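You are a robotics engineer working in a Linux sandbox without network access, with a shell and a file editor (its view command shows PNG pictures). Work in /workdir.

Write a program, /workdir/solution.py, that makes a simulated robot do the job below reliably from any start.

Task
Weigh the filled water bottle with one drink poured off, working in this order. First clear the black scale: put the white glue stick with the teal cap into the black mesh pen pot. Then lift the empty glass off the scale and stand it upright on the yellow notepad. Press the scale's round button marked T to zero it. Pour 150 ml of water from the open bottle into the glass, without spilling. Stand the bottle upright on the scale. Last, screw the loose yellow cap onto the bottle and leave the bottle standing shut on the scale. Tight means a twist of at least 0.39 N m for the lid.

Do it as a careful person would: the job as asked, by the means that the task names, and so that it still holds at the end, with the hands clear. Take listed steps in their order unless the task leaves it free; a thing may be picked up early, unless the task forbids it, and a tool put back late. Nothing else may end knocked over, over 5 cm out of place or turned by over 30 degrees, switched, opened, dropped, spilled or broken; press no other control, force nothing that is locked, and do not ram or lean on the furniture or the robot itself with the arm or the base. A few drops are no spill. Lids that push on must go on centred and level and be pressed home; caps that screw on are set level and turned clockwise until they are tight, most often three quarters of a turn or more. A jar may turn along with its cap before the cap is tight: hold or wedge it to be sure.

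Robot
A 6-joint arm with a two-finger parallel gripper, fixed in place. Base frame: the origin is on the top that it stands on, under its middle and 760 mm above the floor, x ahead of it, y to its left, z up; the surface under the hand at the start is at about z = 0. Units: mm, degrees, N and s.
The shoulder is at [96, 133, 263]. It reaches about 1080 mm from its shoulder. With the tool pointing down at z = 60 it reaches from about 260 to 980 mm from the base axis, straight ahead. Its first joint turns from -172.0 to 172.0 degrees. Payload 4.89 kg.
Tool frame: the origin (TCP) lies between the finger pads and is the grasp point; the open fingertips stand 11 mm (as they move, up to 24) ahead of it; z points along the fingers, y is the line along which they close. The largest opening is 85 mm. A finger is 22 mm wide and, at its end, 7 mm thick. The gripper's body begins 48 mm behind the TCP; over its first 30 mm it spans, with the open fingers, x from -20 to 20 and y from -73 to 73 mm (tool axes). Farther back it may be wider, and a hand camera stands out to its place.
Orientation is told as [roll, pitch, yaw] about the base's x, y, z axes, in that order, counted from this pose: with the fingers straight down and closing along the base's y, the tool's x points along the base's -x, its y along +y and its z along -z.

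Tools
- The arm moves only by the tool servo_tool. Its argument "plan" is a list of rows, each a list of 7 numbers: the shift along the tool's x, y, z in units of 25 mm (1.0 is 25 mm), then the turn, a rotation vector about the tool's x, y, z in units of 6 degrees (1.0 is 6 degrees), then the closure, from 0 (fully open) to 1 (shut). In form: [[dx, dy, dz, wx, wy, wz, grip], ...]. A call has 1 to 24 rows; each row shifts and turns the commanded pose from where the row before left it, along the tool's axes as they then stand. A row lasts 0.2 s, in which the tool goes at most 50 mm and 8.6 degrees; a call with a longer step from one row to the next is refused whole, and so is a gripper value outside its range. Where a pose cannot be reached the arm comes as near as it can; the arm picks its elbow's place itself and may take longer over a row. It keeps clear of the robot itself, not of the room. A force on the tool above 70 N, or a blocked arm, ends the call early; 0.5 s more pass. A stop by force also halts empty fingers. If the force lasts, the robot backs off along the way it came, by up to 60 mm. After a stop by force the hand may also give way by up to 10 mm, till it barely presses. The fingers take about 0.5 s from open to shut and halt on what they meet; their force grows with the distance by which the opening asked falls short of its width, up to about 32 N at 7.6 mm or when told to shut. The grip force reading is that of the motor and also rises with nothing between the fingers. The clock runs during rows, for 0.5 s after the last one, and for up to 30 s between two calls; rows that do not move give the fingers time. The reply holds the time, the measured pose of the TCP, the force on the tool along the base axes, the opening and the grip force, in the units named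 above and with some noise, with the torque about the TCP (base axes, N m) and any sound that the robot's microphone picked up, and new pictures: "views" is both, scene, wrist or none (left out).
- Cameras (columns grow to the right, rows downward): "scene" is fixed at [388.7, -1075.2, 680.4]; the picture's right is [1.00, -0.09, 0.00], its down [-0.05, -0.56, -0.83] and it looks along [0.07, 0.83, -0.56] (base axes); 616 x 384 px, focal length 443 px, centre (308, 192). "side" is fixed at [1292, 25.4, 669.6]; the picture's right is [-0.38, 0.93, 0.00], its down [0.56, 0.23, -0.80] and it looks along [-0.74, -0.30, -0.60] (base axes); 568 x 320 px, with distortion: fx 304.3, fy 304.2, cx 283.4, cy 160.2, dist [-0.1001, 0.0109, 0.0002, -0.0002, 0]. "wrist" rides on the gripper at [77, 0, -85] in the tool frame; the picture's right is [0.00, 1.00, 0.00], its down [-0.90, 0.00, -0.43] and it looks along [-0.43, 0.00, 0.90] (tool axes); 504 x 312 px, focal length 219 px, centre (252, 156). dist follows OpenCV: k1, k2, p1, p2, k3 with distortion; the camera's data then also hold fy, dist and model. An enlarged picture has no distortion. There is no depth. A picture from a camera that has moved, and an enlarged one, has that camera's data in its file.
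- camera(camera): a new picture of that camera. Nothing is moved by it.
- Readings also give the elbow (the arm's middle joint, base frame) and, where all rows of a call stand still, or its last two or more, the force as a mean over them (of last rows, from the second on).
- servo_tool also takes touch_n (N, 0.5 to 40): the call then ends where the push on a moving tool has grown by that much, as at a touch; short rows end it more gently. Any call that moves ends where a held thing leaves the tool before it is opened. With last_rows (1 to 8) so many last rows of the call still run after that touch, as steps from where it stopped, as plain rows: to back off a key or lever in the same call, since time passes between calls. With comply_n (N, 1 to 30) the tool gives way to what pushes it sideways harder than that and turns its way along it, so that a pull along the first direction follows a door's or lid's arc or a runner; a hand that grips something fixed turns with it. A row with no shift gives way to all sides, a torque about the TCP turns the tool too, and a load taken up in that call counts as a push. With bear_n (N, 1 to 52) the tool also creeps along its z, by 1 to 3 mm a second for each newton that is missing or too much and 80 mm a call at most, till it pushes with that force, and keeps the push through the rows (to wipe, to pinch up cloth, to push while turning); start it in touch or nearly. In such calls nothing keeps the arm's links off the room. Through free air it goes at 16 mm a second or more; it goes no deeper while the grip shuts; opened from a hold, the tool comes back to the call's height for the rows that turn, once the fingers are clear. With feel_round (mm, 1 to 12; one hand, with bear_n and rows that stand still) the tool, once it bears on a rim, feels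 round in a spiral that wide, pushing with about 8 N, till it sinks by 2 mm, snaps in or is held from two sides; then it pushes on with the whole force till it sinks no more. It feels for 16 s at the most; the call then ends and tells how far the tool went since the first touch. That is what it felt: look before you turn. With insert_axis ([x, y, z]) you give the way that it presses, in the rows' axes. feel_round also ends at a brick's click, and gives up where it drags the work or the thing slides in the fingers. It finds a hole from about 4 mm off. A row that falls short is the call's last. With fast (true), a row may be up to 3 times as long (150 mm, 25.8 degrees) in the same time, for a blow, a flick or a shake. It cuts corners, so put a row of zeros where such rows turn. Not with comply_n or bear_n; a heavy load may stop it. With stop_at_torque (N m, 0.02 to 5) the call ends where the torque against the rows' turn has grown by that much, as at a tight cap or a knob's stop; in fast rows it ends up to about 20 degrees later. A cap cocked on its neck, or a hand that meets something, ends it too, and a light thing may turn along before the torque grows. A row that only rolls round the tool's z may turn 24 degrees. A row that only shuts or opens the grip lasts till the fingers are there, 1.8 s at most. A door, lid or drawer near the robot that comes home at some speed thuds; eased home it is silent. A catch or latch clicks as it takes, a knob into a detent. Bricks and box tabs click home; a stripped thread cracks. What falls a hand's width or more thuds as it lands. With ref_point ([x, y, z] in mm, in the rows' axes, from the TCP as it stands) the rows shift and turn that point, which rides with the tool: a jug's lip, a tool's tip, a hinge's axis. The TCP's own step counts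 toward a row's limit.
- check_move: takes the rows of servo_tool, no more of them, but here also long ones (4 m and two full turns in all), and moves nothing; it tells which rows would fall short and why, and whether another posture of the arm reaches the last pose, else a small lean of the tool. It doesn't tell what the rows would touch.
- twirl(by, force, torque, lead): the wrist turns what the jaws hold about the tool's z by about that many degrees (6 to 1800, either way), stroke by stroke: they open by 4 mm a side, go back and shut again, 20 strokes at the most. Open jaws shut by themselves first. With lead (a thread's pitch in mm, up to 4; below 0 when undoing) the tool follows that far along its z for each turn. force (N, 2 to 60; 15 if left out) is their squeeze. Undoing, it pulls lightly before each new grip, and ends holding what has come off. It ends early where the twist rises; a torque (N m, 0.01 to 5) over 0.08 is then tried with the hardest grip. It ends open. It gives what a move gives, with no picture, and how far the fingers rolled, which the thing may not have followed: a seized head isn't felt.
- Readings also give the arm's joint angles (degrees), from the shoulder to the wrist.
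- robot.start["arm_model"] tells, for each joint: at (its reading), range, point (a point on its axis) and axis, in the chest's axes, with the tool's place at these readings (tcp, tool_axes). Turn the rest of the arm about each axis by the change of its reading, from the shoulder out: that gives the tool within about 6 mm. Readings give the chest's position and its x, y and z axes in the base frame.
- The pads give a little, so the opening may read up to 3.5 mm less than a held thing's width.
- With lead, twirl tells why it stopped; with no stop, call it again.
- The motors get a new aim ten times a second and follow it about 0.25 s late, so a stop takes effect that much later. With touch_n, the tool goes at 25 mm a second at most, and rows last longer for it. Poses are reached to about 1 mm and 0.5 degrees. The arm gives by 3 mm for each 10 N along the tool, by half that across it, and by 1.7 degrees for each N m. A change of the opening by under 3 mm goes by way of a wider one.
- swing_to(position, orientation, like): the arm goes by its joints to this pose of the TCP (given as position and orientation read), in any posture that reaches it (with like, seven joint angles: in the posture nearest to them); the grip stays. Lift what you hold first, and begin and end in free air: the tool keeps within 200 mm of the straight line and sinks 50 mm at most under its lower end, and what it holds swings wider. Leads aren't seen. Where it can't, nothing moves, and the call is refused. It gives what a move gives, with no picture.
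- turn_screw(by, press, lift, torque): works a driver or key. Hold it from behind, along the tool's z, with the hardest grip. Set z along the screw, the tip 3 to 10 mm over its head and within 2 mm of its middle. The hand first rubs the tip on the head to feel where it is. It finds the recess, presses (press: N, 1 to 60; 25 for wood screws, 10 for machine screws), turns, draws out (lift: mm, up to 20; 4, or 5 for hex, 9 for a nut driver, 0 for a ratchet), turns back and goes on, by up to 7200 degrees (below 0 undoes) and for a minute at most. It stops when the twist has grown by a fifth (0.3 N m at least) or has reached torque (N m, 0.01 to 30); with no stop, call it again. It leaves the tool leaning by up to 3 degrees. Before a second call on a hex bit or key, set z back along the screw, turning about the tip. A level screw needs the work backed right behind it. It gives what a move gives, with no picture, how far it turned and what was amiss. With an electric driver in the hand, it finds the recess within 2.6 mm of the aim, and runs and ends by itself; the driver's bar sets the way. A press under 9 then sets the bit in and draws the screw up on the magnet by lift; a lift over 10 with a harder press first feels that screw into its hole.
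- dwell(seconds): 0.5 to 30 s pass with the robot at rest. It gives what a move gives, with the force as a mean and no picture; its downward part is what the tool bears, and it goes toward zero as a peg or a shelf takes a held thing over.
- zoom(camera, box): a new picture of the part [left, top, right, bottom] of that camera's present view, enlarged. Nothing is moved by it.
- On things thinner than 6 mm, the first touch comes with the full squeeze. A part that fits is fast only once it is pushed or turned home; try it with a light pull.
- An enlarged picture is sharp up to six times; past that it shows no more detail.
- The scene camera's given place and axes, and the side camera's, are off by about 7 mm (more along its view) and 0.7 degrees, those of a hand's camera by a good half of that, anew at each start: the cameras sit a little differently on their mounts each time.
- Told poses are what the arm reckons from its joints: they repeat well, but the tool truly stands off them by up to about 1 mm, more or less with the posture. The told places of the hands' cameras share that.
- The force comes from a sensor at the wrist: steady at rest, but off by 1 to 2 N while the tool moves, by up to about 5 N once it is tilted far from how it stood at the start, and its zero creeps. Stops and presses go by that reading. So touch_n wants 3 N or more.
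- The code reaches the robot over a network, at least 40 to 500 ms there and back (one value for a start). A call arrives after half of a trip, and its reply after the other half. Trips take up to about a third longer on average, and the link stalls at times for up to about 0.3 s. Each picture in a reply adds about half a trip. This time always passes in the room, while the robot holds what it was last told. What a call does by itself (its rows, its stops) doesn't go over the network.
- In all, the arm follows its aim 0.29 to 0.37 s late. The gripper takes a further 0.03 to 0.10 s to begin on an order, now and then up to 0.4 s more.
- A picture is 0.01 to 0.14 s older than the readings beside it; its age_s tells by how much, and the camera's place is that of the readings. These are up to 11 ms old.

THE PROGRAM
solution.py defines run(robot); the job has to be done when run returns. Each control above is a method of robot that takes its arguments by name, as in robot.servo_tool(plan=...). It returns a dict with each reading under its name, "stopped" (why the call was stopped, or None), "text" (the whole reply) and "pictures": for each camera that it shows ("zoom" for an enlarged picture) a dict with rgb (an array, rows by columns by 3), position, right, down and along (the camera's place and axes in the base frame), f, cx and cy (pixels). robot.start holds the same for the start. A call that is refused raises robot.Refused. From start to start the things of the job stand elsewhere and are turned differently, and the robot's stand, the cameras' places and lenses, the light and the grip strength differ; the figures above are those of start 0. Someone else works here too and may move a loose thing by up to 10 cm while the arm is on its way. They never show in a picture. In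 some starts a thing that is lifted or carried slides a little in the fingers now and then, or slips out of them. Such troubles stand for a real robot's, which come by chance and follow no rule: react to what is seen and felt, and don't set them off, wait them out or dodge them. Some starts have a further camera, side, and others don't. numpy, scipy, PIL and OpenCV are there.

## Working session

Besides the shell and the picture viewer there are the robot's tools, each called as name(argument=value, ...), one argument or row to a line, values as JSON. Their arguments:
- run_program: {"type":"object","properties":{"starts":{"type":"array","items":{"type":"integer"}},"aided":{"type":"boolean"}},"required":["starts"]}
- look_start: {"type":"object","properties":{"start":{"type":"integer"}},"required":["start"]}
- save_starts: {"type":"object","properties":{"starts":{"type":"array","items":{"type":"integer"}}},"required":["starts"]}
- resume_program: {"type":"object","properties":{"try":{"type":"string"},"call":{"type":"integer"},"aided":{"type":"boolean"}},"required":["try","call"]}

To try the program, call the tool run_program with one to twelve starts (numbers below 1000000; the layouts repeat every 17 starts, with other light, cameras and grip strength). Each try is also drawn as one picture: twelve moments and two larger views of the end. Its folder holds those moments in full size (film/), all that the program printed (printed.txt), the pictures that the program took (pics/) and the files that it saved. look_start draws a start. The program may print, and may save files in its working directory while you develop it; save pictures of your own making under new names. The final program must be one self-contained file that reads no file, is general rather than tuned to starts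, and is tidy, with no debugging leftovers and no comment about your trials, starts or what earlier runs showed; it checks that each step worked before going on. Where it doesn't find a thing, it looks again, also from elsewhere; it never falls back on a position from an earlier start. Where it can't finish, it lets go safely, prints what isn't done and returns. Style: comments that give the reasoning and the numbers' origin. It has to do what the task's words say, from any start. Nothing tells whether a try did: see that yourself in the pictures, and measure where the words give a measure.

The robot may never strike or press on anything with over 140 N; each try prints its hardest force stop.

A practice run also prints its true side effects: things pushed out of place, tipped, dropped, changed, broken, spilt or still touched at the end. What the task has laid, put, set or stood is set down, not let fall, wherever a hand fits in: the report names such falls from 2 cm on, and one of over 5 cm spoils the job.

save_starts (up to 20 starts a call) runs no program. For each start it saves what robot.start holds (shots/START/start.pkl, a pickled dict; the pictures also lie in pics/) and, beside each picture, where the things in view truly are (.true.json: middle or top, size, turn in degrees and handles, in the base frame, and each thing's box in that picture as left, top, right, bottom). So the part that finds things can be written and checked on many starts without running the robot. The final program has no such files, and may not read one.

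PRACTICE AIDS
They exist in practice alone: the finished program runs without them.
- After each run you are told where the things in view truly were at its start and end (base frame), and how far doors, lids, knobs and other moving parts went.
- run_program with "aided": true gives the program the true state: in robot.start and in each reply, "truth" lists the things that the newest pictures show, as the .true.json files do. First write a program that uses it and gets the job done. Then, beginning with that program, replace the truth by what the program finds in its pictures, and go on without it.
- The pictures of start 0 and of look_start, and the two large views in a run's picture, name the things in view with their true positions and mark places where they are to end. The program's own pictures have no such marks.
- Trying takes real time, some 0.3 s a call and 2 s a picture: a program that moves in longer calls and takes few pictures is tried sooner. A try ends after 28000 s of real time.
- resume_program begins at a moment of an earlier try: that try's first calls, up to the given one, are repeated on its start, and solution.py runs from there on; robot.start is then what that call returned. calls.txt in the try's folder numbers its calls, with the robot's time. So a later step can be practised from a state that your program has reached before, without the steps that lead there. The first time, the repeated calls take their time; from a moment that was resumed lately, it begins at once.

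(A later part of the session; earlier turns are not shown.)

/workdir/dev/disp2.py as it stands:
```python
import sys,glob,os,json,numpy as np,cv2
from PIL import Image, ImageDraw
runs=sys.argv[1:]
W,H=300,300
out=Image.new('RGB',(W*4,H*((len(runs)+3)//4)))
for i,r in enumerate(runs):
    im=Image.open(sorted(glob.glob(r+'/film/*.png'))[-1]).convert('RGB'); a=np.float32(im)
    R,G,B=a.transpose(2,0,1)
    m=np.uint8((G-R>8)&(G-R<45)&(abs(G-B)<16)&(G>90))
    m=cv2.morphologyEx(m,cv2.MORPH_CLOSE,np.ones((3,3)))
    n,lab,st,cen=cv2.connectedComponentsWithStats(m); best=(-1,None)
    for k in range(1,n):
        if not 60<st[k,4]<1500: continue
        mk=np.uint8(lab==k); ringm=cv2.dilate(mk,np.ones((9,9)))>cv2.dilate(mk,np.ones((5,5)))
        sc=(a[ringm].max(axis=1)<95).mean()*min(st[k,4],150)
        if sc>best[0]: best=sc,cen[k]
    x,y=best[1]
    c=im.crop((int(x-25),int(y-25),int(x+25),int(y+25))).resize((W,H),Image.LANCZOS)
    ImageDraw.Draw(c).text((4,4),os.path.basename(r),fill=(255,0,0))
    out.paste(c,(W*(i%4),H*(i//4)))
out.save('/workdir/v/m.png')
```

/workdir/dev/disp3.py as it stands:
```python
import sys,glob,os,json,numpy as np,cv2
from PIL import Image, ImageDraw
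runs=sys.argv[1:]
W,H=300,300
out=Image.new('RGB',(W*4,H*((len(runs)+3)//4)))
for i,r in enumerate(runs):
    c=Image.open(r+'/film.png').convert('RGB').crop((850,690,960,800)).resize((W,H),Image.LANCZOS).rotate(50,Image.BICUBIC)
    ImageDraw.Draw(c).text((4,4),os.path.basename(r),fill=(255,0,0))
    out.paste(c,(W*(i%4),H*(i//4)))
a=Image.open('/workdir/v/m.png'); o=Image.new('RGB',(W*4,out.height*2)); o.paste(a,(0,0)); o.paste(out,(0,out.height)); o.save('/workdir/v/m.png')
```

run_program(
  starts=[248,249,250,251,252,253],
)

```text
start 248: the program ran to its end; ended at 363 s after 188 calls; force stops 0; side effects: none; picture: runs/046_start248/film.png
truly, at the start (base frame, mm): glue stick middle [596.0, -241.0, 67.0], turned -121.0 degrees; empty pen pot middle [747.0, -290.0, 49.0], turned 90.0 degrees; tumbler middle [552.0, -358.0, 64.0], turned 107.0 degrees; small notepad middle [825.0, -85.0, 4.0], turned 3.0 degrees; kitchen scale tare button middle [655.0, -401.0, 19.0], slid to -0.0 (shut 0.0, open 2.0); water bottle middle [316.0, -243.0, 107.0], turned 49.0 degrees; kitchen scale pan top [600.0, -297.0, 18.0], turned 0.0 degrees; well done stamp middle [410.0, -140.0, 35.0], turned 14.0 degrees; thank you stamp middle [415.0, -70.0, 35.0], turned -27.0 degrees
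truly, at the end (base frame, mm): glue stick middle [747.0, -289.0, 53.0], turned -111.0 degrees; empty pen pot middle [747.0, -290.0, 49.0], turned 90.0 degrees; tumbler middle [825.0, -96.0, 54.0], turned 137.0 degrees; small notepad middle [825.0, -85.0, 4.0], turned 3.0 degrees; kitchen scale tare button middle [655.0, -401.0, 19.0], slid to -0.0 (shut 0.0, open 2.0); water bottle middle [592.0, -304.0, 125.0], turned -67.0 degrees; kitchen scale pan top [600.0, -297.0, 18.0], turned 0.0 degrees; lid middle [592.0, -304.0, 228.0], turned 126.0 degrees; kitchen scale middle [600.0, -315.0, 9.0], turned 0.0 degrees; well done stamp middle [410.0, -140.0, 35.0], turned 14.0 degrees
truly, parts that move: kitchen scale tare button slides from 0 (shut) to 2 (open) mm: -0 at the start, -0 to 1.5 on the way, -0 at the end; desk lamp switch slides from 0 (shut) to 2 (open) mm: -0 at the start, -0 to -0 on the way, -0 at the end
All done.

start 249: the program ran to its end; ended at 387 s after 190 calls; force stops 0; side effects: none; picture: runs/046_start249/film.png
truly, at the start (base frame, mm): glue stick middle [696.0, -330.0, 67.0], turned -82.0 degrees; empty pen pot middle [814.0, -432.0, 49.0], turned 85.0 degrees; tumbler middle [619.0, -396.0, 64.0], turned 103.0 degrees; small notepad middle [886.0, -305.0, 4.0], turned -93.0 degrees; kitchen scale tare button middle [705.0, -451.0, 19.0], slid to -0.0 (shut 0.0, open 2.0); water bottle middle [364.0, -435.0, 107.0], turned 139.0 degrees; kitchen scale pan top [650.0, -347.0, 18.0], turned 0.0 degrees; kitchen scale middle [650.0, -365.0, 9.0], turned 0.0 degrees
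truly, at the end (base frame, mm): glue stick middle [813.0, -430.0, 53.0], turned -122.0 degrees; empty pen pot middle [814.0, -432.0, 49.0], turned 85.0 degrees; tumbler middle [876.0, -305.0, 54.0], turned 134.0 degrees; small notepad middle [886.0, -305.0, 4.0], turned -93.0 degrees; kitchen scale tare button middle [705.0, -451.0, 19.0], slid to -0.0 (shut 0.0, open 2.0); water bottle middle [650.0, -347.0, 125.0], turned 114.0 degrees; kitchen scale pan top [650.0, -347.0, 18.0], turned 0.0 degrees; lid middle [650.0, -347.0, 228.0], turned 138.0 degrees; kitchen scale middle [650.0, -365.0, 9.0], turned 0.0 degrees; well done stamp middle [460.0, -190.0, 35.0], turned 14.0 degrees
truly, parts that move: kitchen scale tare button slides from 0 (shut) to 2 (open) mm: -0 at the start, -0 to 1.5 on the way, -0 at the end; spray bottle trigger turns from 0 (shut) to 20 (open) degrees: -0 at the start, -0 to -0 on the way, -0 at the end; desk lamp switch slides from 0 (shut) to 2 (open) mm: -0 at the start, -0 to -0 on the way, -0 at the end
All done.

start 250: the program ran to its end; ended at 378 s after 201 calls; force stops 0; side effects: none; picture: runs/046_start250/film.png
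truly, at the start (base frame, mm): glue stick middle [699.0, -387.0, 67.0], turned 37.0 degrees; empty pen pot middle [901.0, -438.0, 49.0], turned 16.0 degrees; tumbler middle [608.0, -382.0, 64.0], turned 152.0 degrees; small notepad middle [875.0, -135.0, 4.0], turned 3.0 degrees; kitchen scale tare button middle [705.0, -451.0, 19.0], slid to -0.0 (shut 0.0, open 2.0); water bottle middle [394.0, -463.0, 107.0], turned 140.0 degrees; kitchen scale pan top [650.0, -347.0, 18.0], turned 0.0 degrees; purple flower stamp middle [421.0, -8.0, 26.0], turned 75.0 degrees; blue moon stamp middle [369.0, 8.0, 26.0], turned 50.0 degrees; thank you stamp middle [465.0, -120.0, 35.0], turned -27.0 degrees; stamp tray middle [370.0, 0.0, 9.0], turned 0.0 degrees; orange sun stamp middle [317.0, -8.0, 26.0], turned 25.0 degrees; pen middle [700.0, 110.0, 5.0], turned 4.0 degrees; well done stamp middle [460.0, -190.0, 35.0], turned 14.0 degrees; blank sheet middle [675.0, -85.0, 0.0], its own corners [[570.0, -233.0, 0.0], [780.0, -234.0, 0.0], [780.0, 63.0, 0.0], [570.0, 63.0, 0.0]], 100% lying open; yellow star stamp middle [265.0, 8.0, 26.0], turned 0.0 degrees
truly, at the end (base frame, mm): glue stick middle [900.0, -437.0, 53.0], turned 18.0 degrees; empty pen pot middle [901.0, -438.0, 49.0], turned 16.0 degrees; tumbler middle [875.0, -146.0, 54.0], turned -177.0 degrees; small notepad middle [875.0, -135.0, 4.0], turned 3.0 degrees; kitchen scale tare button middle [705.0, -451.0, 19.0], slid to -0.0 (shut 0.0, open 2.0); water bottle middle [651.0, -348.0, 125.0], turned 133.0 degrees; kitchen scale pan top [650.0, -347.0, 18.0], turned 0.0 degrees; lid middle [651.0, -348.0, 228.0], turned 125.0 degrees; kitchen scale middle [650.0, -365.0, 9.0], turned 0.0 degrees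; well done stamp middle [460.0, -190.0, 35.0], turned 14.0 degrees
truly, parts that move: kitchen scale tare button slides from 0 (shut) to 2 (open) mm: -0 at the start, -0 to 1.5 on the way, -0 at the end; desk lamp switch slides from 0 (shut) to 2 (open) mm: -0 at the start, -0 to -0 on the way, -0 at the end; spray bottle trigger turns from 0 (shut) to 20 (open) degrees: -0 at the start, -0 to -0 on the way, -0 at the end
All done.

start 251: the program ran to its end; ended at 481 s after 206 calls; force stops 0; side effects: none; picture: runs/046_start251/film.png
truly, at the start (base frame, mm): glue stick middle [672.0, -389.0, 67.0], turned 6.0 degrees; empty pen pot middle [954.0, -326.0, 49.0], turned 123.0 degrees; tumbler middle [614.0, -304.0, 64.0], turned 18.0 degrees; small notepad middle [875.0, -135.0, 4.0], turned 3.0 degrees; kitchen scale tare button middle [705.0, -451.0, 19.0], slid to -0.0 (shut 0.0, open 2.0); water bottle middle [249.0, -424.0, 107.0], turned 95.0 degrees; kitchen scale pan top [650.0, -347.0, 18.0], turned 0.0 degrees; lid middle [280.0, -340.0, 7.0], turned 0.0 degrees
truly, at the end (base frame, mm): glue stick middle [951.0, -324.0, 53.0], turned 19.0 degrees; empty pen pot middle [954.0, -326.0, 49.0], turned 123.0 degrees; tumbler middle [875.0, -145.0, 54.0], turned 35.0 degrees; small notepad middle [875.0, -135.0, 4.0], turned 3.0 degrees; kitchen scale tare button middle [705.0, -451.0, 19.0], slid to -0.0 (shut 0.0, open 2.0); water bottle middle [645.0, -340.0, 125.0], turned 102.0 degrees; kitchen scale pan top [650.0, -347.0, 18.0], turned 0.0 degrees; lid middle [645.0, -340.0, 228.0], turned 138.0 degrees; kitchen scale middle [650.0, -365.0, 9.0], turned 0.0 degrees; well done stamp middle [460.0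, -190.0, 35.0], turned 14.0 degrees
truly, parts that move: kitchen scale tare button slides from 0 (shut) to 2 (open) mm: -0 at the start, -0 to 1.5 on the way, -0 at the end; spray bottle trigger turns from 0 (shut) to 20 (open) degrees: -0 at the start, -0 to -0 on the way, -0 at the end; desk lamp switch slides from 0 (shut) to 2 (open) mm: -0 at the start, -0 to -0 on the way, -0 at the end
All done.

start 252: the program ran to its end; ended at 513 s after 243 calls; force stops 0; side effects: none; picture: runs/046_start252/film.png
truly, at the start (base frame, mm): glue stick middle [625.0, -219.0, 67.0], turned 16.0 degrees; empty pen pot middle [1025.0, -347.0, 49.0], turned -91.0 degrees; tumbler middle [568.0, -319.0, 64.0], turned -13.0 degrees; small notepad middle [825.0, -85.0, 4.0], turned 3.0 degrees; kitchen scale tare button middle [655.0, -401.0, 19.0], slid to -0.0 (shut 0.0, open 2.0); water bottle middle [406.0, -395.0, 107.0], turned -162.0 degrees; kitchen scale pan top [600.0, -297.0, 18.0], turned 0.0 degrees; lid middle [230.0, -290.0, 7.0], turned 0.0 degrees
truly, at the end (base frame, mm): glue stick middle [1022.0, -346.0, 53.0], turned 50.0 degrees; empty pen pot middle [1025.0, -347.0, 49.0], turned -91.0 degrees; tumbler middle [826.0, -96.0, 54.0], turned 17.0 degrees; small notepad middle [825.0, -85.0, 4.0], turned 3.0 degrees; kitchen scale tare button middle [655.0, -401.0, 19.0], slid to -0.0 (shut 0.0, open 2.0); water bottle middle [601.0, -300.0, 125.0], turned 168.0 degrees; kitchen scale pan top [600.0, -297.0, 18.0], turned 0.0 degrees; lid middle [601.0, -300.0, 228.0], turned 138.0 degrees; kitchen scale middle [600.0, -315.0, 9.0], turned 0.0 degrees; well done stamp middle [410.0, -140.0, 35.0], turned 14.0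 degrees
truly, parts that move: kitchen scale tare button slides from 0 (shut) to 2 (open) mm: -0 at the start, -0 to 1.5 on the way, -0 at the end; spray bottle trigger turns from 0 (shut) to 20 (open) degrees: -0 at the start, -0 to -0 on the way, -0 at the end; desk lamp switch slides from 0 (shut) to 2 (open) mm: -0 at the start, -0 to -0 on the way, -0 at the end
All done.

start 253: the program ran to its end; ended at 454 s after 230 calls; force stops 0; side effects: none; picture: runs/046_start253/film.png
truly, at the start (base frame, mm): glue stick middle [601.0, -416.0, 67.0], turned 78.0 degrees; empty pen pot middle [810.0, -369.0, 49.0], turned -113.0 degrees; tumbler middle [681.0, -388.0, 64.0], turned 109.0 degrees; small notepad middle [875.0, -135.0, 4.0], turned 3.0 degrees; kitchen scale tare button middle [705.0, -451.0, 19.0], slid to -0.0 (shut 0.0, open 2.0); water bottle middle [357.0, -271.0, 107.0], turned -66.0 degrees; kitchen scale pan top [650.0, -347.0, 18.0], turned 0.0 degrees; purple flower stamp middle [421.0, -8.0, 26.0], turned 75.0 degrees; blue moon stamp middle [369.0, 8.0, 26.0], turned 50.0 degrees; thank you stamp middle [465.0, -120.0, 35.0], turned -27.0 degrees; orange sun stamp middle [317.0, -8.0, 26.0], turned 25.0 degrees; stamp tray middle [370.0, 0.0, 9.0], turned 0.0 degrees; yellow star stamp middle [265.0, 8.0, 26.0], turned 0.0 degrees; well done stamp middle [460.0, -190.0, 35.0], turned 14.0 degrees
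truly, at the end (base frame, mm): glue stick middle [810.0, -367.0, 53.0], turned 54.0 degrees; empty pen pot middle [810.0, -369.0, 49.0], turned -113.0 degrees; tumbler middle [877.0, -146.0, 54.0], turned 132.0 degrees; small notepad middle [875.0, -135.0, 4.0], turned 3.0 degrees; kitchen scale tare button middle [705.0, -451.0, 19.0], slid to -0.0 (shut 0.0, open 2.0); water bottle middle [652.0, -351.0, 125.0], turned -78.0 degrees; kitchen scale pan top [650.0, -347.0, 18.0], turned 0.0 degrees; lid middle [652.0, -351.0, 228.0], turned 137.0 degrees; kitchen scale middle [650.0, -365.0, 9.0], turned 0.0 degrees; well done stamp middle [460.0, -190.0, 35.0], turned 14.0 degrees
truly, parts that move: kitchen scale tare button slides from 0 (shut) to 2 (open) mm: -0 at the start, -0 to 1.5 on the way, -0 at the end; spray bottle trigger turns from 0 (shut) to 20 (open) degrees: -0 at the start, -0 to -0 on the way, -0 at the end; desk lamp switch slides from 0 (shut) to 2 (open) mm: -0 at the start, -0 to -0 on the way, -0 at the end
Trouble: what was held has left the fingers
All done.
```

```bash
cd /workdir/dev; cmp final_d.py ../solution.py && echo same; python3 disp2.py ../runs/046*; python3 disp3.py ../runs/046*; ls ../runs | tail -12
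```

```text
same
043_start247
044_start0
044_start16
044_start247
044_start4
045_start247
046_start248
046_start249
046_start250
046_start251
046_start252
046_start253
```

View /workdir/v/m.png

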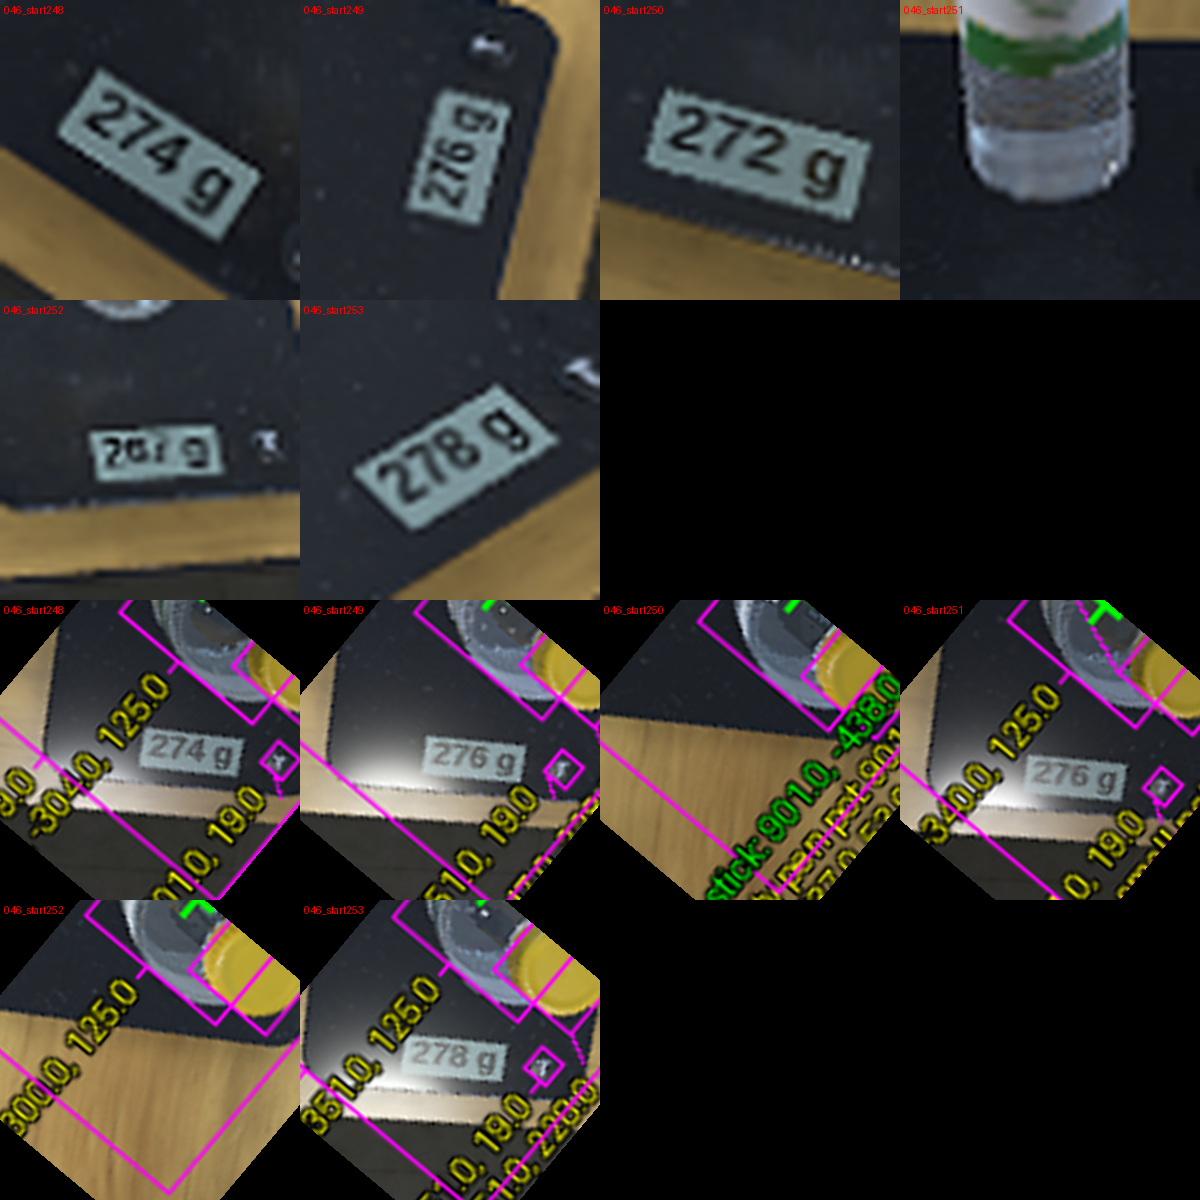

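```bash
cd /workdir; ls runs/046_start252 runs/046_start252/film; ls runs/046_start252/pics | tail -12; cat runs/046_start252/printed.txt | tail -20; cat dev/disp2.py; cat dev/ends.py; echo; cat runs/046_start253/printed.txt | tail; grep -n -i -E "slip|left the|leaves" runs/046_start253/calls.txt | head
```

```text
runs/046_start252:
calls.txt
film
film.png
pics
printed.txt
solution.py

runs/046_start252/film:
00_0s.png
01_25s.png
02_45s.png
03_93s.png
04_122s.png
05_147s.png
06_185s.png
07_222s.png
08_283s.png
09_352s.png
10_415s.png
11_513s.png
232_wrist.json
232_wrist.png
233_zoom.json
233_zoom.png
251_wrist.json
251_wrist.png
252_zoom.json
252_zoom.png
280_wrist.json
280_wrist.png
281_zoom.json
281_zoom.png
All done.
import sys,glob,os,json,numpy as np,cv2
from PIL import Image, ImageDraw
runs=sys.argv[1:]
W,H=300,300
out=Image.new('RGB',(W*4,H*((len(runs)+3)//4)))
for i,r in enumerate(runs):
    im=Image.open(sorted(glob.glob(r+'/film/*.png'))[-1]).convert('RGB'); a=np.float32(im)
    R,G,B=a.transpose(2,0,1)
    m=np.uint8((G-R>8)&(G-R<45)&(abs(G-B)<16)&(G>90))
    m=cv2.morphologyEx(m,cv2.MORPH_CLOSE,np.ones((3,3)))
    n,lab,st,cen=cv2.connectedComponentsWithStats(m); best=(-1,None)
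    for k in range(1,n):
        if not 60<st[k,4]<1500: continue
        mk=np.uint8(lab==k); ringm=cv2.dilate(mk,np.ones((9,9)))>cv2.dilate(mk,np.ones((5,5)))
        sc=(a[ringm].max(axis=1)<95).mean()*min(st[k,4],150)
        if sc>best[0]: best=sc,cen[k]
    x,y=best[1]
    c=im.crop((int(x-25),int(y-25),int(x+25),int(y+25))).resize((W,H),Image.LANCZOS)
    ImageDraw.Draw(c).text((4,4),os.path.basename(r),fill=(255,0,0))
    out.paste(c,(W*(i%4),H*(i//4)))
out.save('/workdir/v/m.png')
import sys
from PIL import Image
runs=sys.argv[1:]
o=Image.new('RGB',(1280,400*len(runs)))
for i,r in enumerate(runs): o.paste(Image.open(r+'/film.png').convert('RGB').crop((0,600,1280,1000)),(0,400*i))
o.save('/workdir/v/m.png')

Trouble: what was held has left the fingers
All done.
```

run_program(
  starts=[254,255,256,257,258,259],
)

```text
start 254: the program ran to its end; ended at 347 s after 186 calls; force stops 0; side effects: none; picture: runs/047_start254/film.png
truly, at the start (base frame, mm): glue stick middle [666.0, -319.0, 67.0], turned 97.0 degrees; empty pen pot middle [773.0, -353.0, 49.0], turned 53.0 degrees; tumbler middle [593.0, -412.0, 64.0], turned -73.0 degrees; small notepad middle [825.0, -135.0, 4.0], turned 3.0 degrees; kitchen scale tare button middle [655.0, -451.0, 19.0], slid to -0.0 (shut 0.0, open 2.0); water bottle middle [450.0, -441.0, 107.0], turned -30.0 degrees; kitchen scale pan top [600.0, -347.0, 18.0], turned 0.0 degrees; lid middle [230.0, -340.0, 7.0], turned 0.0 degrees; well done stamp middle [410.0, -190.0, 35.0], turned 14.0 degrees; lid of the green ink pad middle [300.0, -165.0, 10.0], turned -3.0 degrees
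truly, at the end (base frame, mm): glue stick middle [772.0, -351.0, 53.0], turned 78.0 degrees; empty pen pot middle [773.0, -353.0, 49.0], turned 53.0 degrees; tumbler middle [827.0, -146.0, 54.0], turned -43.0 degrees; small notepad middle [825.0, -135.0, 4.0], turned 3.0 degrees; kitchen scale tare button middle [655.0, -451.0, 19.0], slid to -0.0 (shut 0.0, open 2.0); water bottle middle [601.0, -350.0, 125.0], turned -69.0 degrees; kitchen scale pan top [600.0, -347.0, 18.0], turned 0.0 degrees; lid middle [601.0, -350.0, 228.0], turned 131.0 degrees; kitchen scale middle [600.0, -365.0, 9.0], turned 0.0 degrees; well done stamp middle [410.0, -190.0, 35.0], turned 14.0 degrees
truly, parts that move: kitchen scale tare button slides from 0 (shut) to 2 (open) mm: -0 at the start, -0 to 1.5 on the way, -0 at the end; spray bottle trigger turns from 0 (shut) to 20 (open) degrees: -0 at the start, -0 to -0 on the way, -0 at the end; desk lamp switch slides from 0 (shut) to 2 (open) mm: -0 at the start, -0 to -0 on the way, -0 at the end
All done.

start 255: the program ran to its end; ended at 363 s after 185 calls; force stops 0; side effects: none; picture: runs/047_start255/film.png
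truly, at the start (base frame, mm): glue stick middle [608.0, -277.0, 67.0], turned 17.0 degrees; empty pen pot middle [916.0, -439.0, 49.0], turned -174.0 degrees; tumbler middle [679.0, -415.0, 64.0], turned -112.0 degrees; small notepad middle [880.0, -228.0, 4.0], turned 179.0 degrees; kitchen scale tare button middle [705.0, -451.0, 19.0], slid to -0.0 (shut 0.0, open 2.0); water bottle middle [192.0, -394.0, 107.0], turned 92.0 degrees; kitchen scale pan top [650.0, -347.0, 18.0], turned 0.0 degrees; thank you stamp middle [465.0, -120.0, 35.0], turned -27.0 degrees; well done stamp middle [460.0, -190.0, 35.0], turned 14.0 degrees; purple flower stamp middle [421.0, -8.0, 26.0], turned 75.0 degrees; blank sheet middle [675.0, -85.0, 0.0], its own corners [[570.0, -233.0, 0.0], [780.0, -234.0, 0.0], [780.0, 63.0, 0.0], [570.0, 63.0, 0.0]], 100% lying open; lid of the green ink pad middle [350.0, -165.0, 10.0], turned -3.0 degrees; blue moon stamp middle [369.0, 8.0, 26.0], turned 50.0 degrees
truly, at the end (base frame, mm): glue stick middle [917.0, -438.0, 53.0], turned 27.0 degrees; empty pen pot middle [916.0, -439.0, 49.0], turned -174.0 degrees; tumbler middle [881.0, -217.0, 54.0], turned -92.0 degrees; small notepad middle [880.0, -228.0, 4.0], turned 179.0 degrees; kitchen scale tare button middle [705.0, -451.0, 19.0], slid to -0.0 (shut 0.0, open 2.0); water bottle middle [651.0, -348.0, 125.0], turned 10.0 degrees; kitchen scale pan top [650.0, -347.0, 18.0], turned 0.0 degrees; lid middle [651.0, -348.0, 228.0], turned 139.0 degrees; kitchen scale middle [650.0, -365.0, 9.0], turned 0.0 degrees; well done stamp middle [460.0, -190.0, 35.0], turned 14.0 degrees
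truly, parts that move: kitchen scale tare button slides from 0 (shut) to 2 (open) mm: -0 at the start, -0 to 1.5 on the way, -0 at the end; desk lamp switch slides from 0 (shut) to 2 (open) mm: -0 at the start, -0 to -0 on the way, -0 at the end
All done.

start 256: the program ran to its end; ended at 390 s after 202 calls; force stops 0; side effects: none; picture: runs/047_start256/film.png
truly, at the start (base frame, mm): glue stick middle [582.0, -413.0, 67.0], turned -108.0 degrees; empty pen pot middle [949.0, -427.0, 49.0], turned 53.0 degrees; tumbler middle [613.0, -329.0, 64.0], turned -73.0 degrees; small notepad middle [875.0, -135.0, 4.0], turned 3.0 degrees; kitchen scale tare button middle [705.0, -451.0, 19.0], slid to -0.0 (shut 0.0, open 2.0); water bottle middle [314.0, -426.0, 107.0], turned 149.0 degrees; kitchen scale pan top [650.0, -347.0, 18.0], turned 0.0 degrees; lid middle [280.0, -340.0, 7.0], turned 0.0 degrees; well done stamp middle [460.0, -190.0, 35.0], turned 14.0 degrees
truly, at the end (base frame, mm): glue stick middle [948.0, -426.0, 53.0], turned -168.0 degrees; empty pen pot middle [949.0, -427.0, 49.0], turned 53.0 degrees; tumbler middle [877.0, -145.0, 54.0], turned -34.0 degrees; small notepad middle [875.0, -135.0, 4.0], turned 3.0 degrees; kitchen scale tare button middle [705.0, -451.0, 19.0], slid to -0.0 (shut 0.0, open 2.0); water bottle middle [646.0, -342.0, 125.0], turned 139.0 degrees; kitchen scale pan top [650.0, -347.0, 18.0], turned 0.0 degrees; lid middle [646.0, -342.0, 228.0], turned 141.0 degrees; kitchen scale middle [650.0, -365.0, 9.0], turned 0.0 degrees; well done stamp middle [460.0, -190.0, 35.0], turned 14.0 degrees
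truly, parts that move: kitchen scale tare button slides from 0 (shut) to 2 (open) mm: -0 at the start, -0 to 1.5 on the way, -0 at the end; spray bottle trigger turns from 0 (shut) to 20 (open) degrees: -0 at the start, -0 to -0 on the way, -0 at the end; desk lamp switch slides from 0 (shut) to 2 (open) mm: -0 at the start, -0 to -0 on the way, -0 at the end
All done.

start 257: the program ran to its end; ended at 390 s after 203 calls; force stops 0; side effects: none; picture: runs/047_start257/film.png
truly, at the start (base frame, mm): glue stick middle [614.0, -277.0, 67.0], turned 170.0 degrees; empty pen pot middle [936.0, -315.0, 49.0], turned 48.0 degrees; tumbler middle [559.0, -374.0, 64.0], turned -172.0 degrees; small notepad middle [795.0, -282.0, 4.0], turned -4.0 degrees; kitchen scale tare button middle [655.0, -451.0, 19.0], slid to -0.0 (shut 0.0, open 2.0); water bottle middle [331.0, -295.0, 107.0], turned -157.0 degrees; kitchen scale pan top [600.0, -347.0, 18.0], turned 0.0 degrees; well done stamp middle [410.0, -190.0, 35.0], turned 14.0 degrees; thank you stamp middle [415.0, -120.0, 35.0], turned -27.0 degrees
truly, at the end (base frame, mm): glue stick middle [936.0, -315.0, 53.0], turned -150.0 degrees; empty pen pot middle [936.0, -315.0, 49.0], turned 48.0 degrees; tumbler middle [795.0, -293.0, 54.0], turned -152.0 degrees; small notepad middle [795.0, -282.0, 4.0], turned -4.0 degrees; kitchen scale tare button middle [655.0, -451.0, 19.0], slid to -0.0 (shut 0.0, open 2.0); water bottle middle [599.0, -350.0, 125.0], turned 151.0 degrees; kitchen scale pan top [600.0, -347.0, 18.0], turned 0.0 degrees; lid middle [599.0, -350.0, 228.0], turned 119.0 degrees; kitchen scale middle [600.0, -365.0, 9.0], turned 0.0 degrees; well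 done stamp middle [410.0, -190.0, 35.0], turned 14.0 degrees
truly, parts that move: kitchen scale tare button slides from 0 (shut) to 2 (open) mm: -0 at the start, -0 to 1.5 on the way, -0 at the end; spray bottle trigger turns from 0 (shut) to 20 (open) degrees: -0 at the start, -0 to -0 on the way, -0 at the end
All done.

start 258: the program ran to its end; ended at 417 s after 191 calls; force stops 0; side effects: none; picture: runs/047_start258/film.png
truly, at the start (base frame, mm): glue stick middle [611.0, -272.0, 67.0], turned 7.0 degrees; empty pen pot middle [997.0, -387.0, 49.0], turned 0.0 degrees; tumbler middle [622.0, -353.0, 64.0], turned 97.0 degrees; small notepad middle [875.0, -135.0, 4.0], turned 3.0 degrees; kitchen scale tare button middle [705.0, -451.0, 19.0], slid to -0.0 (shut 0.0, open 2.0); water bottle middle [174.0, -397.0, 107.0], turned 89.0 degrees; kitchen scale pan top [650.0, -347.0, 18.0], turned 0.0 degrees; well done stamp middle [460.0, -190.0, 35.0], turned 14.0 degrees; lid middle [280.0, -340.0, 7.0], turned 0.0 degrees; lid of the green ink pad middle [350.0, -165.0, 10.0], turned -3.0 degrees; green ink pad middle [348.0, -165.0, 6.0], turned -3.0 degrees; thank you stamp middle [465.0, -120.0, 35.0], turned -27.0 degrees
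truly, at the end (base frame, mm): glue stick middle [1001.0, -390.0, 53.0], turned 56.0 degrees; empty pen pot middle [997.0, -387.0, 49.0], turned 0.0 degrees; tumbler middle [876.0, -145.0, 54.0], turned 117.0 degrees; small notepad middle [875.0, -135.0, 4.0], turned 3.0 degrees; kitchen scale tare button middle [705.0, -451.0, 19.0], slid to -0.0 (shut 0.0, open 2.0); water bottle middle [650.0, -348.0, 125.0], turned 105.0 degrees; kitchen scale pan top [650.0, -347.0, 18.0], turned 0.0 degrees; lid middle [650.0, -348.0, 228.0], turned 137.0 degrees; kitchen scale middle [650.0, -365.0, 9.0], turned 0.0 degrees; well done stamp middle [460.0, -190.0, 35.0], turned 14.0 degrees
truly, parts that move: kitchen scale tare button slides from 0 (shut) to 2 (open) mm: -0 at the start, -0 to 1.5 on the way, -0 at the end; desk lamp switch slides from 0 (shut) to 2 (open) mm: -0 at the start, -0 to -0 on the way, -0 at the end; spray bottle trigger turns from 0 (shut) to 20 (open) degrees: -0 at the start, -0 to -0 on the way, -0 at the end
All done.

start 259: the program ran to its end; ended at 348 s after 186 calls; force stops 0; side effects: none; picture: runs/047_start259/film.png
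truly, at the start (base frame, mm): glue stick middle [688.0, -345.0, 67.0], turned -126.0 degrees; empty pen pot middle [1069.0, -378.0, 49.0], turned 31.0 degrees; tumbler middle [640.0, -249.0, 64.0], turned 74.0 degrees; small notepad middle [875.0, -85.0, 4.0], turned 3.0 degrees; water bottle middle [166.0, -307.0, 107.0], turned -105.0 degrees; kitchen scale pan top [650.0, -297.0, 18.0], turned 0.0 degrees; lid middle [280.0, -290.0, 7.0], turned 0.0 degrees; well done stamp middle [460.0, -140.0, 35.0], turned 14.0 degrees; lid of the green ink pad middle [350.0, -115.0, 10.0], turned -3.0 degrees
truly, at the end (base frame, mm): glue stick middle [1062.0, -377.0, 53.0], turned 154.0 degrees; empty pen pot middle [1069.0, -378.0, 49.0], turned 31.0 degrees; tumbler middle [876.0, -95.0, 54.0], turned 93.0 degrees; small notepad middle [875.0, -85.0, 4.0], turned 3.0 degrees; kitchen scale tare button middle [705.0, -401.0, 19.0], slid to -0.0 (shut 0.0, open 2.0); water bottle middle [650.0, -300.0, 125.0], turned -168.0 degrees; kitchen scale pan top [650.0, -297.0, 18.0], turned 0.0 degrees; lid middle [650.0, -300.0, 228.0], turned 142.0 degrees; kitchen scale middle [650.0, -315.0, 9.0], turned 0.0 degrees; well done stamp middle [460.0, -140.0, 35.0], turned 14.0 degrees
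truly, parts that move: kitchen scale tare button slides from 0 (shut) to 2 (open) mm: -0 at the start, -0 to 1.5 on the way, -0 at the end; spray bottle trigger turns from 0 (shut) to 20 (open) degrees: -0 at the start, -0 to -0 on the way, -0 at the end; desk lamp switch slides from 0 (shut) to 2 (open) mm: -0 at the start, -0 to -0 on the way, -0 at the end
All done.
```

```bash
cd /workdir/dev; python3 disp2.py ../runs/047*; python3 disp3.py ../runs/047*; cp /workdir/v/m.png /workdir/v/m47.png; python3 - <<'E'
from PIL import Image
import glob
a=Image.open('/workdir/runs/046_start252/film/11_513s.png'); print(a.size)
E
```

```text
(640, 400)
```

View /workdir/v/m47.png

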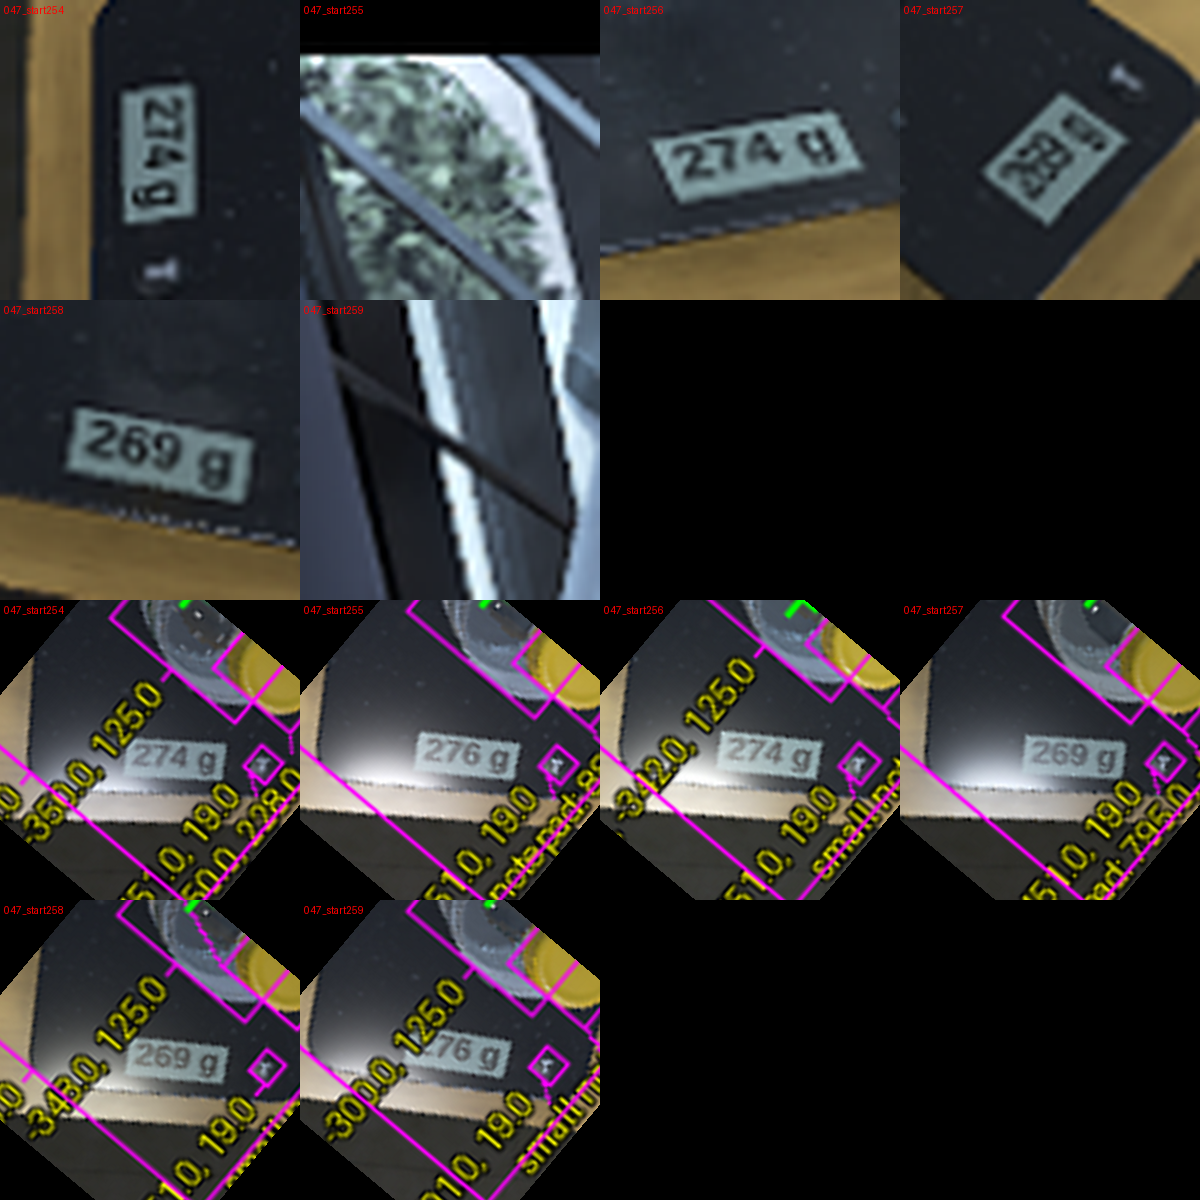

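View /workdir/runs/046_start252/film.png

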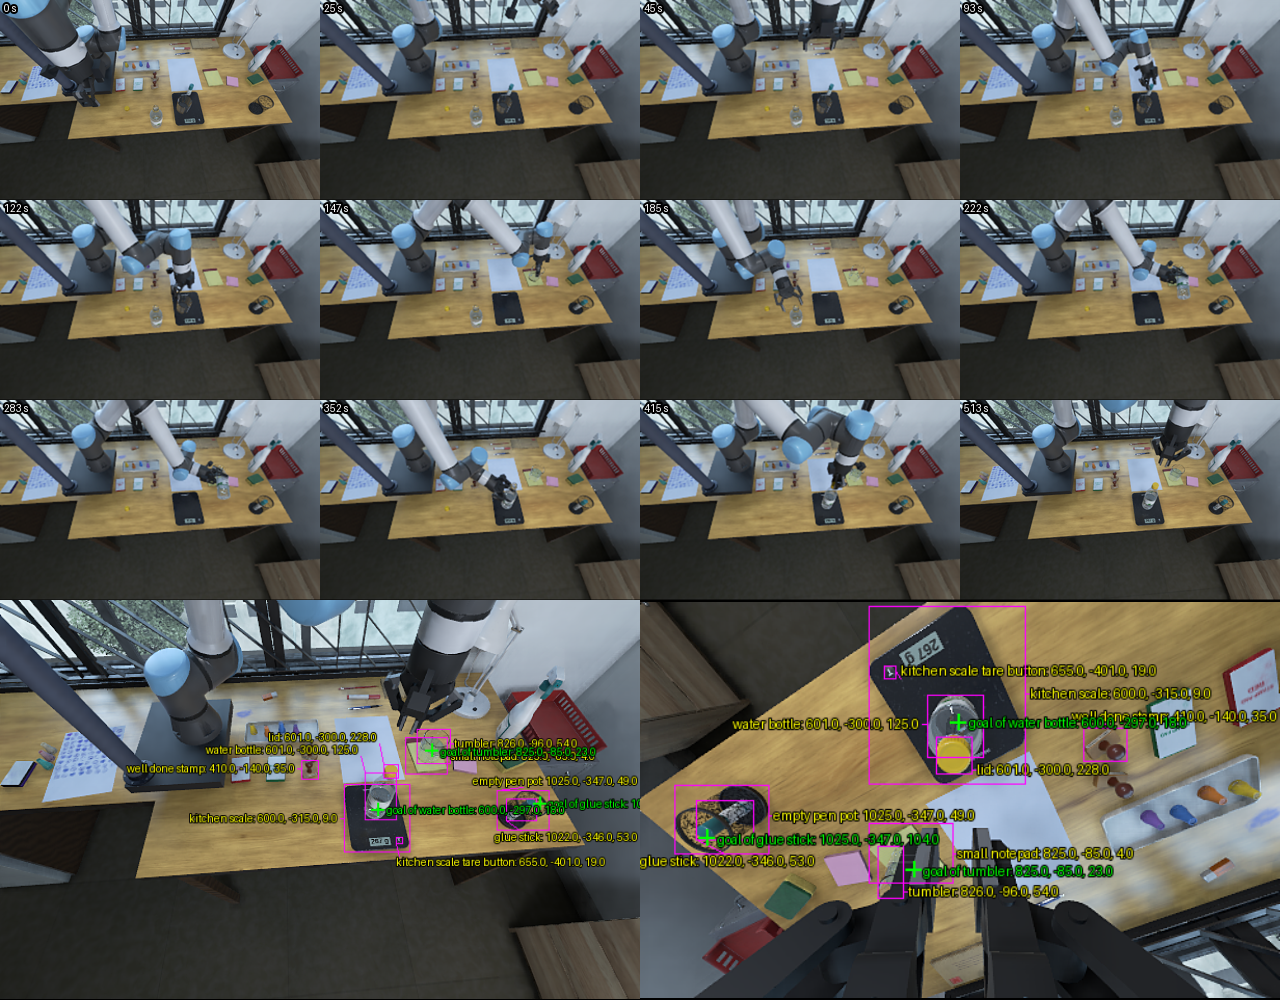

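View /workdir/runs/046_start253/film.png

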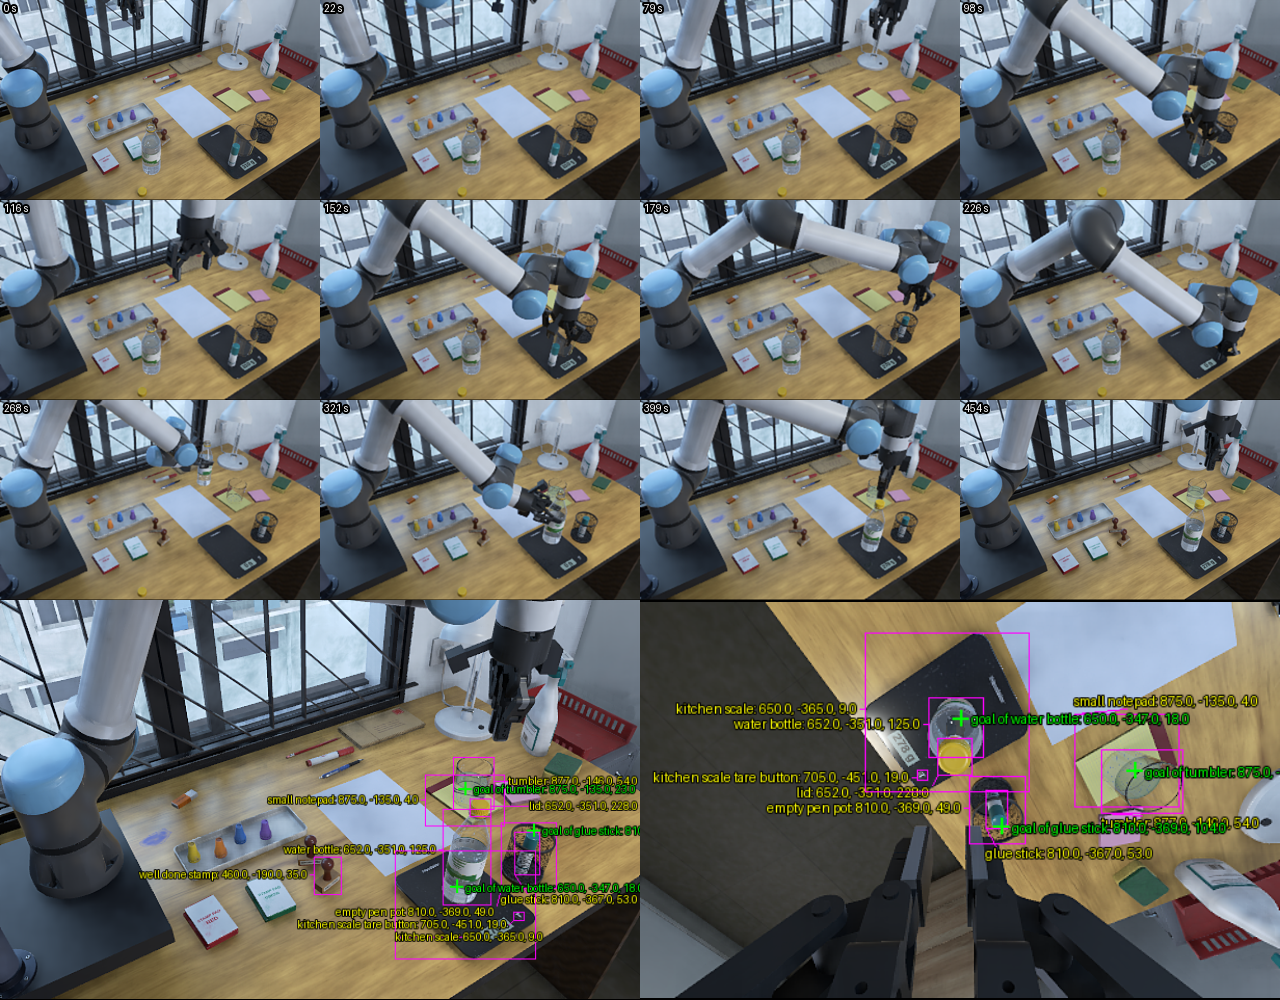

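```bash
cd /workdir; awk '{print substr($0,1,170)}' runs/046_start253/calls.txt | sed -n 25,62p; echo; cmp solution.py runs/047_start259/solution.py && cmp solution.py runs/046_start248/solution.py && echo "same file as tried"; python3 -m py_compile solution.py && echo compiles; grep -n -E "open\(|np\.load|pickle|imwrite|\.save\(|truth" solution.py; grep -n -i -E "#.*(trial|earlier run|start [0-9]|debug|TODO)" solution.py; rm -rf __pycache__
```

```text
25 31.0 s camera
26 33.0 s servo_tool
27 33.2 s camera
28 36.9 s servo_tool
29 40.5 s servo_tool
30 40.7 s camera
31 42.8 s servo_tool
32 43.0 s camera
33 45.1 s servo_tool
34 45.4 s camera
35 47.5 s servo_tool
36 47.7 s camera
37 78.7 s servo_tool
38 83.5 s servo_tool
39 83.7 s camera
40 84.1 s zoom
41 86.3 s servo_tool
42 86.5 s camera
43 86.9 s zoom
44 88.7 s servo_tool
45 91.7 s servo_tool
46 93.5 s servo_tool
47 95.0 s servo_tool
48 98.1 s servo_tool
49 99.3 s servo_tool
50 102.3 s servo_tool
51 103.5 s servo_tool
52 107.1 s servo_tool
53 107.3 s camera
54 109.2 s servo_tool
55 109.4 s camera
56 111.6 s servo_tool
57 111.8 s camera
58 113.7 s servo_tool
59 114.0 s camera
60 115.9 s servo_tool
61 116.1 s camera
62 118.0 s servo_tool

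same file as tried
compiles
```

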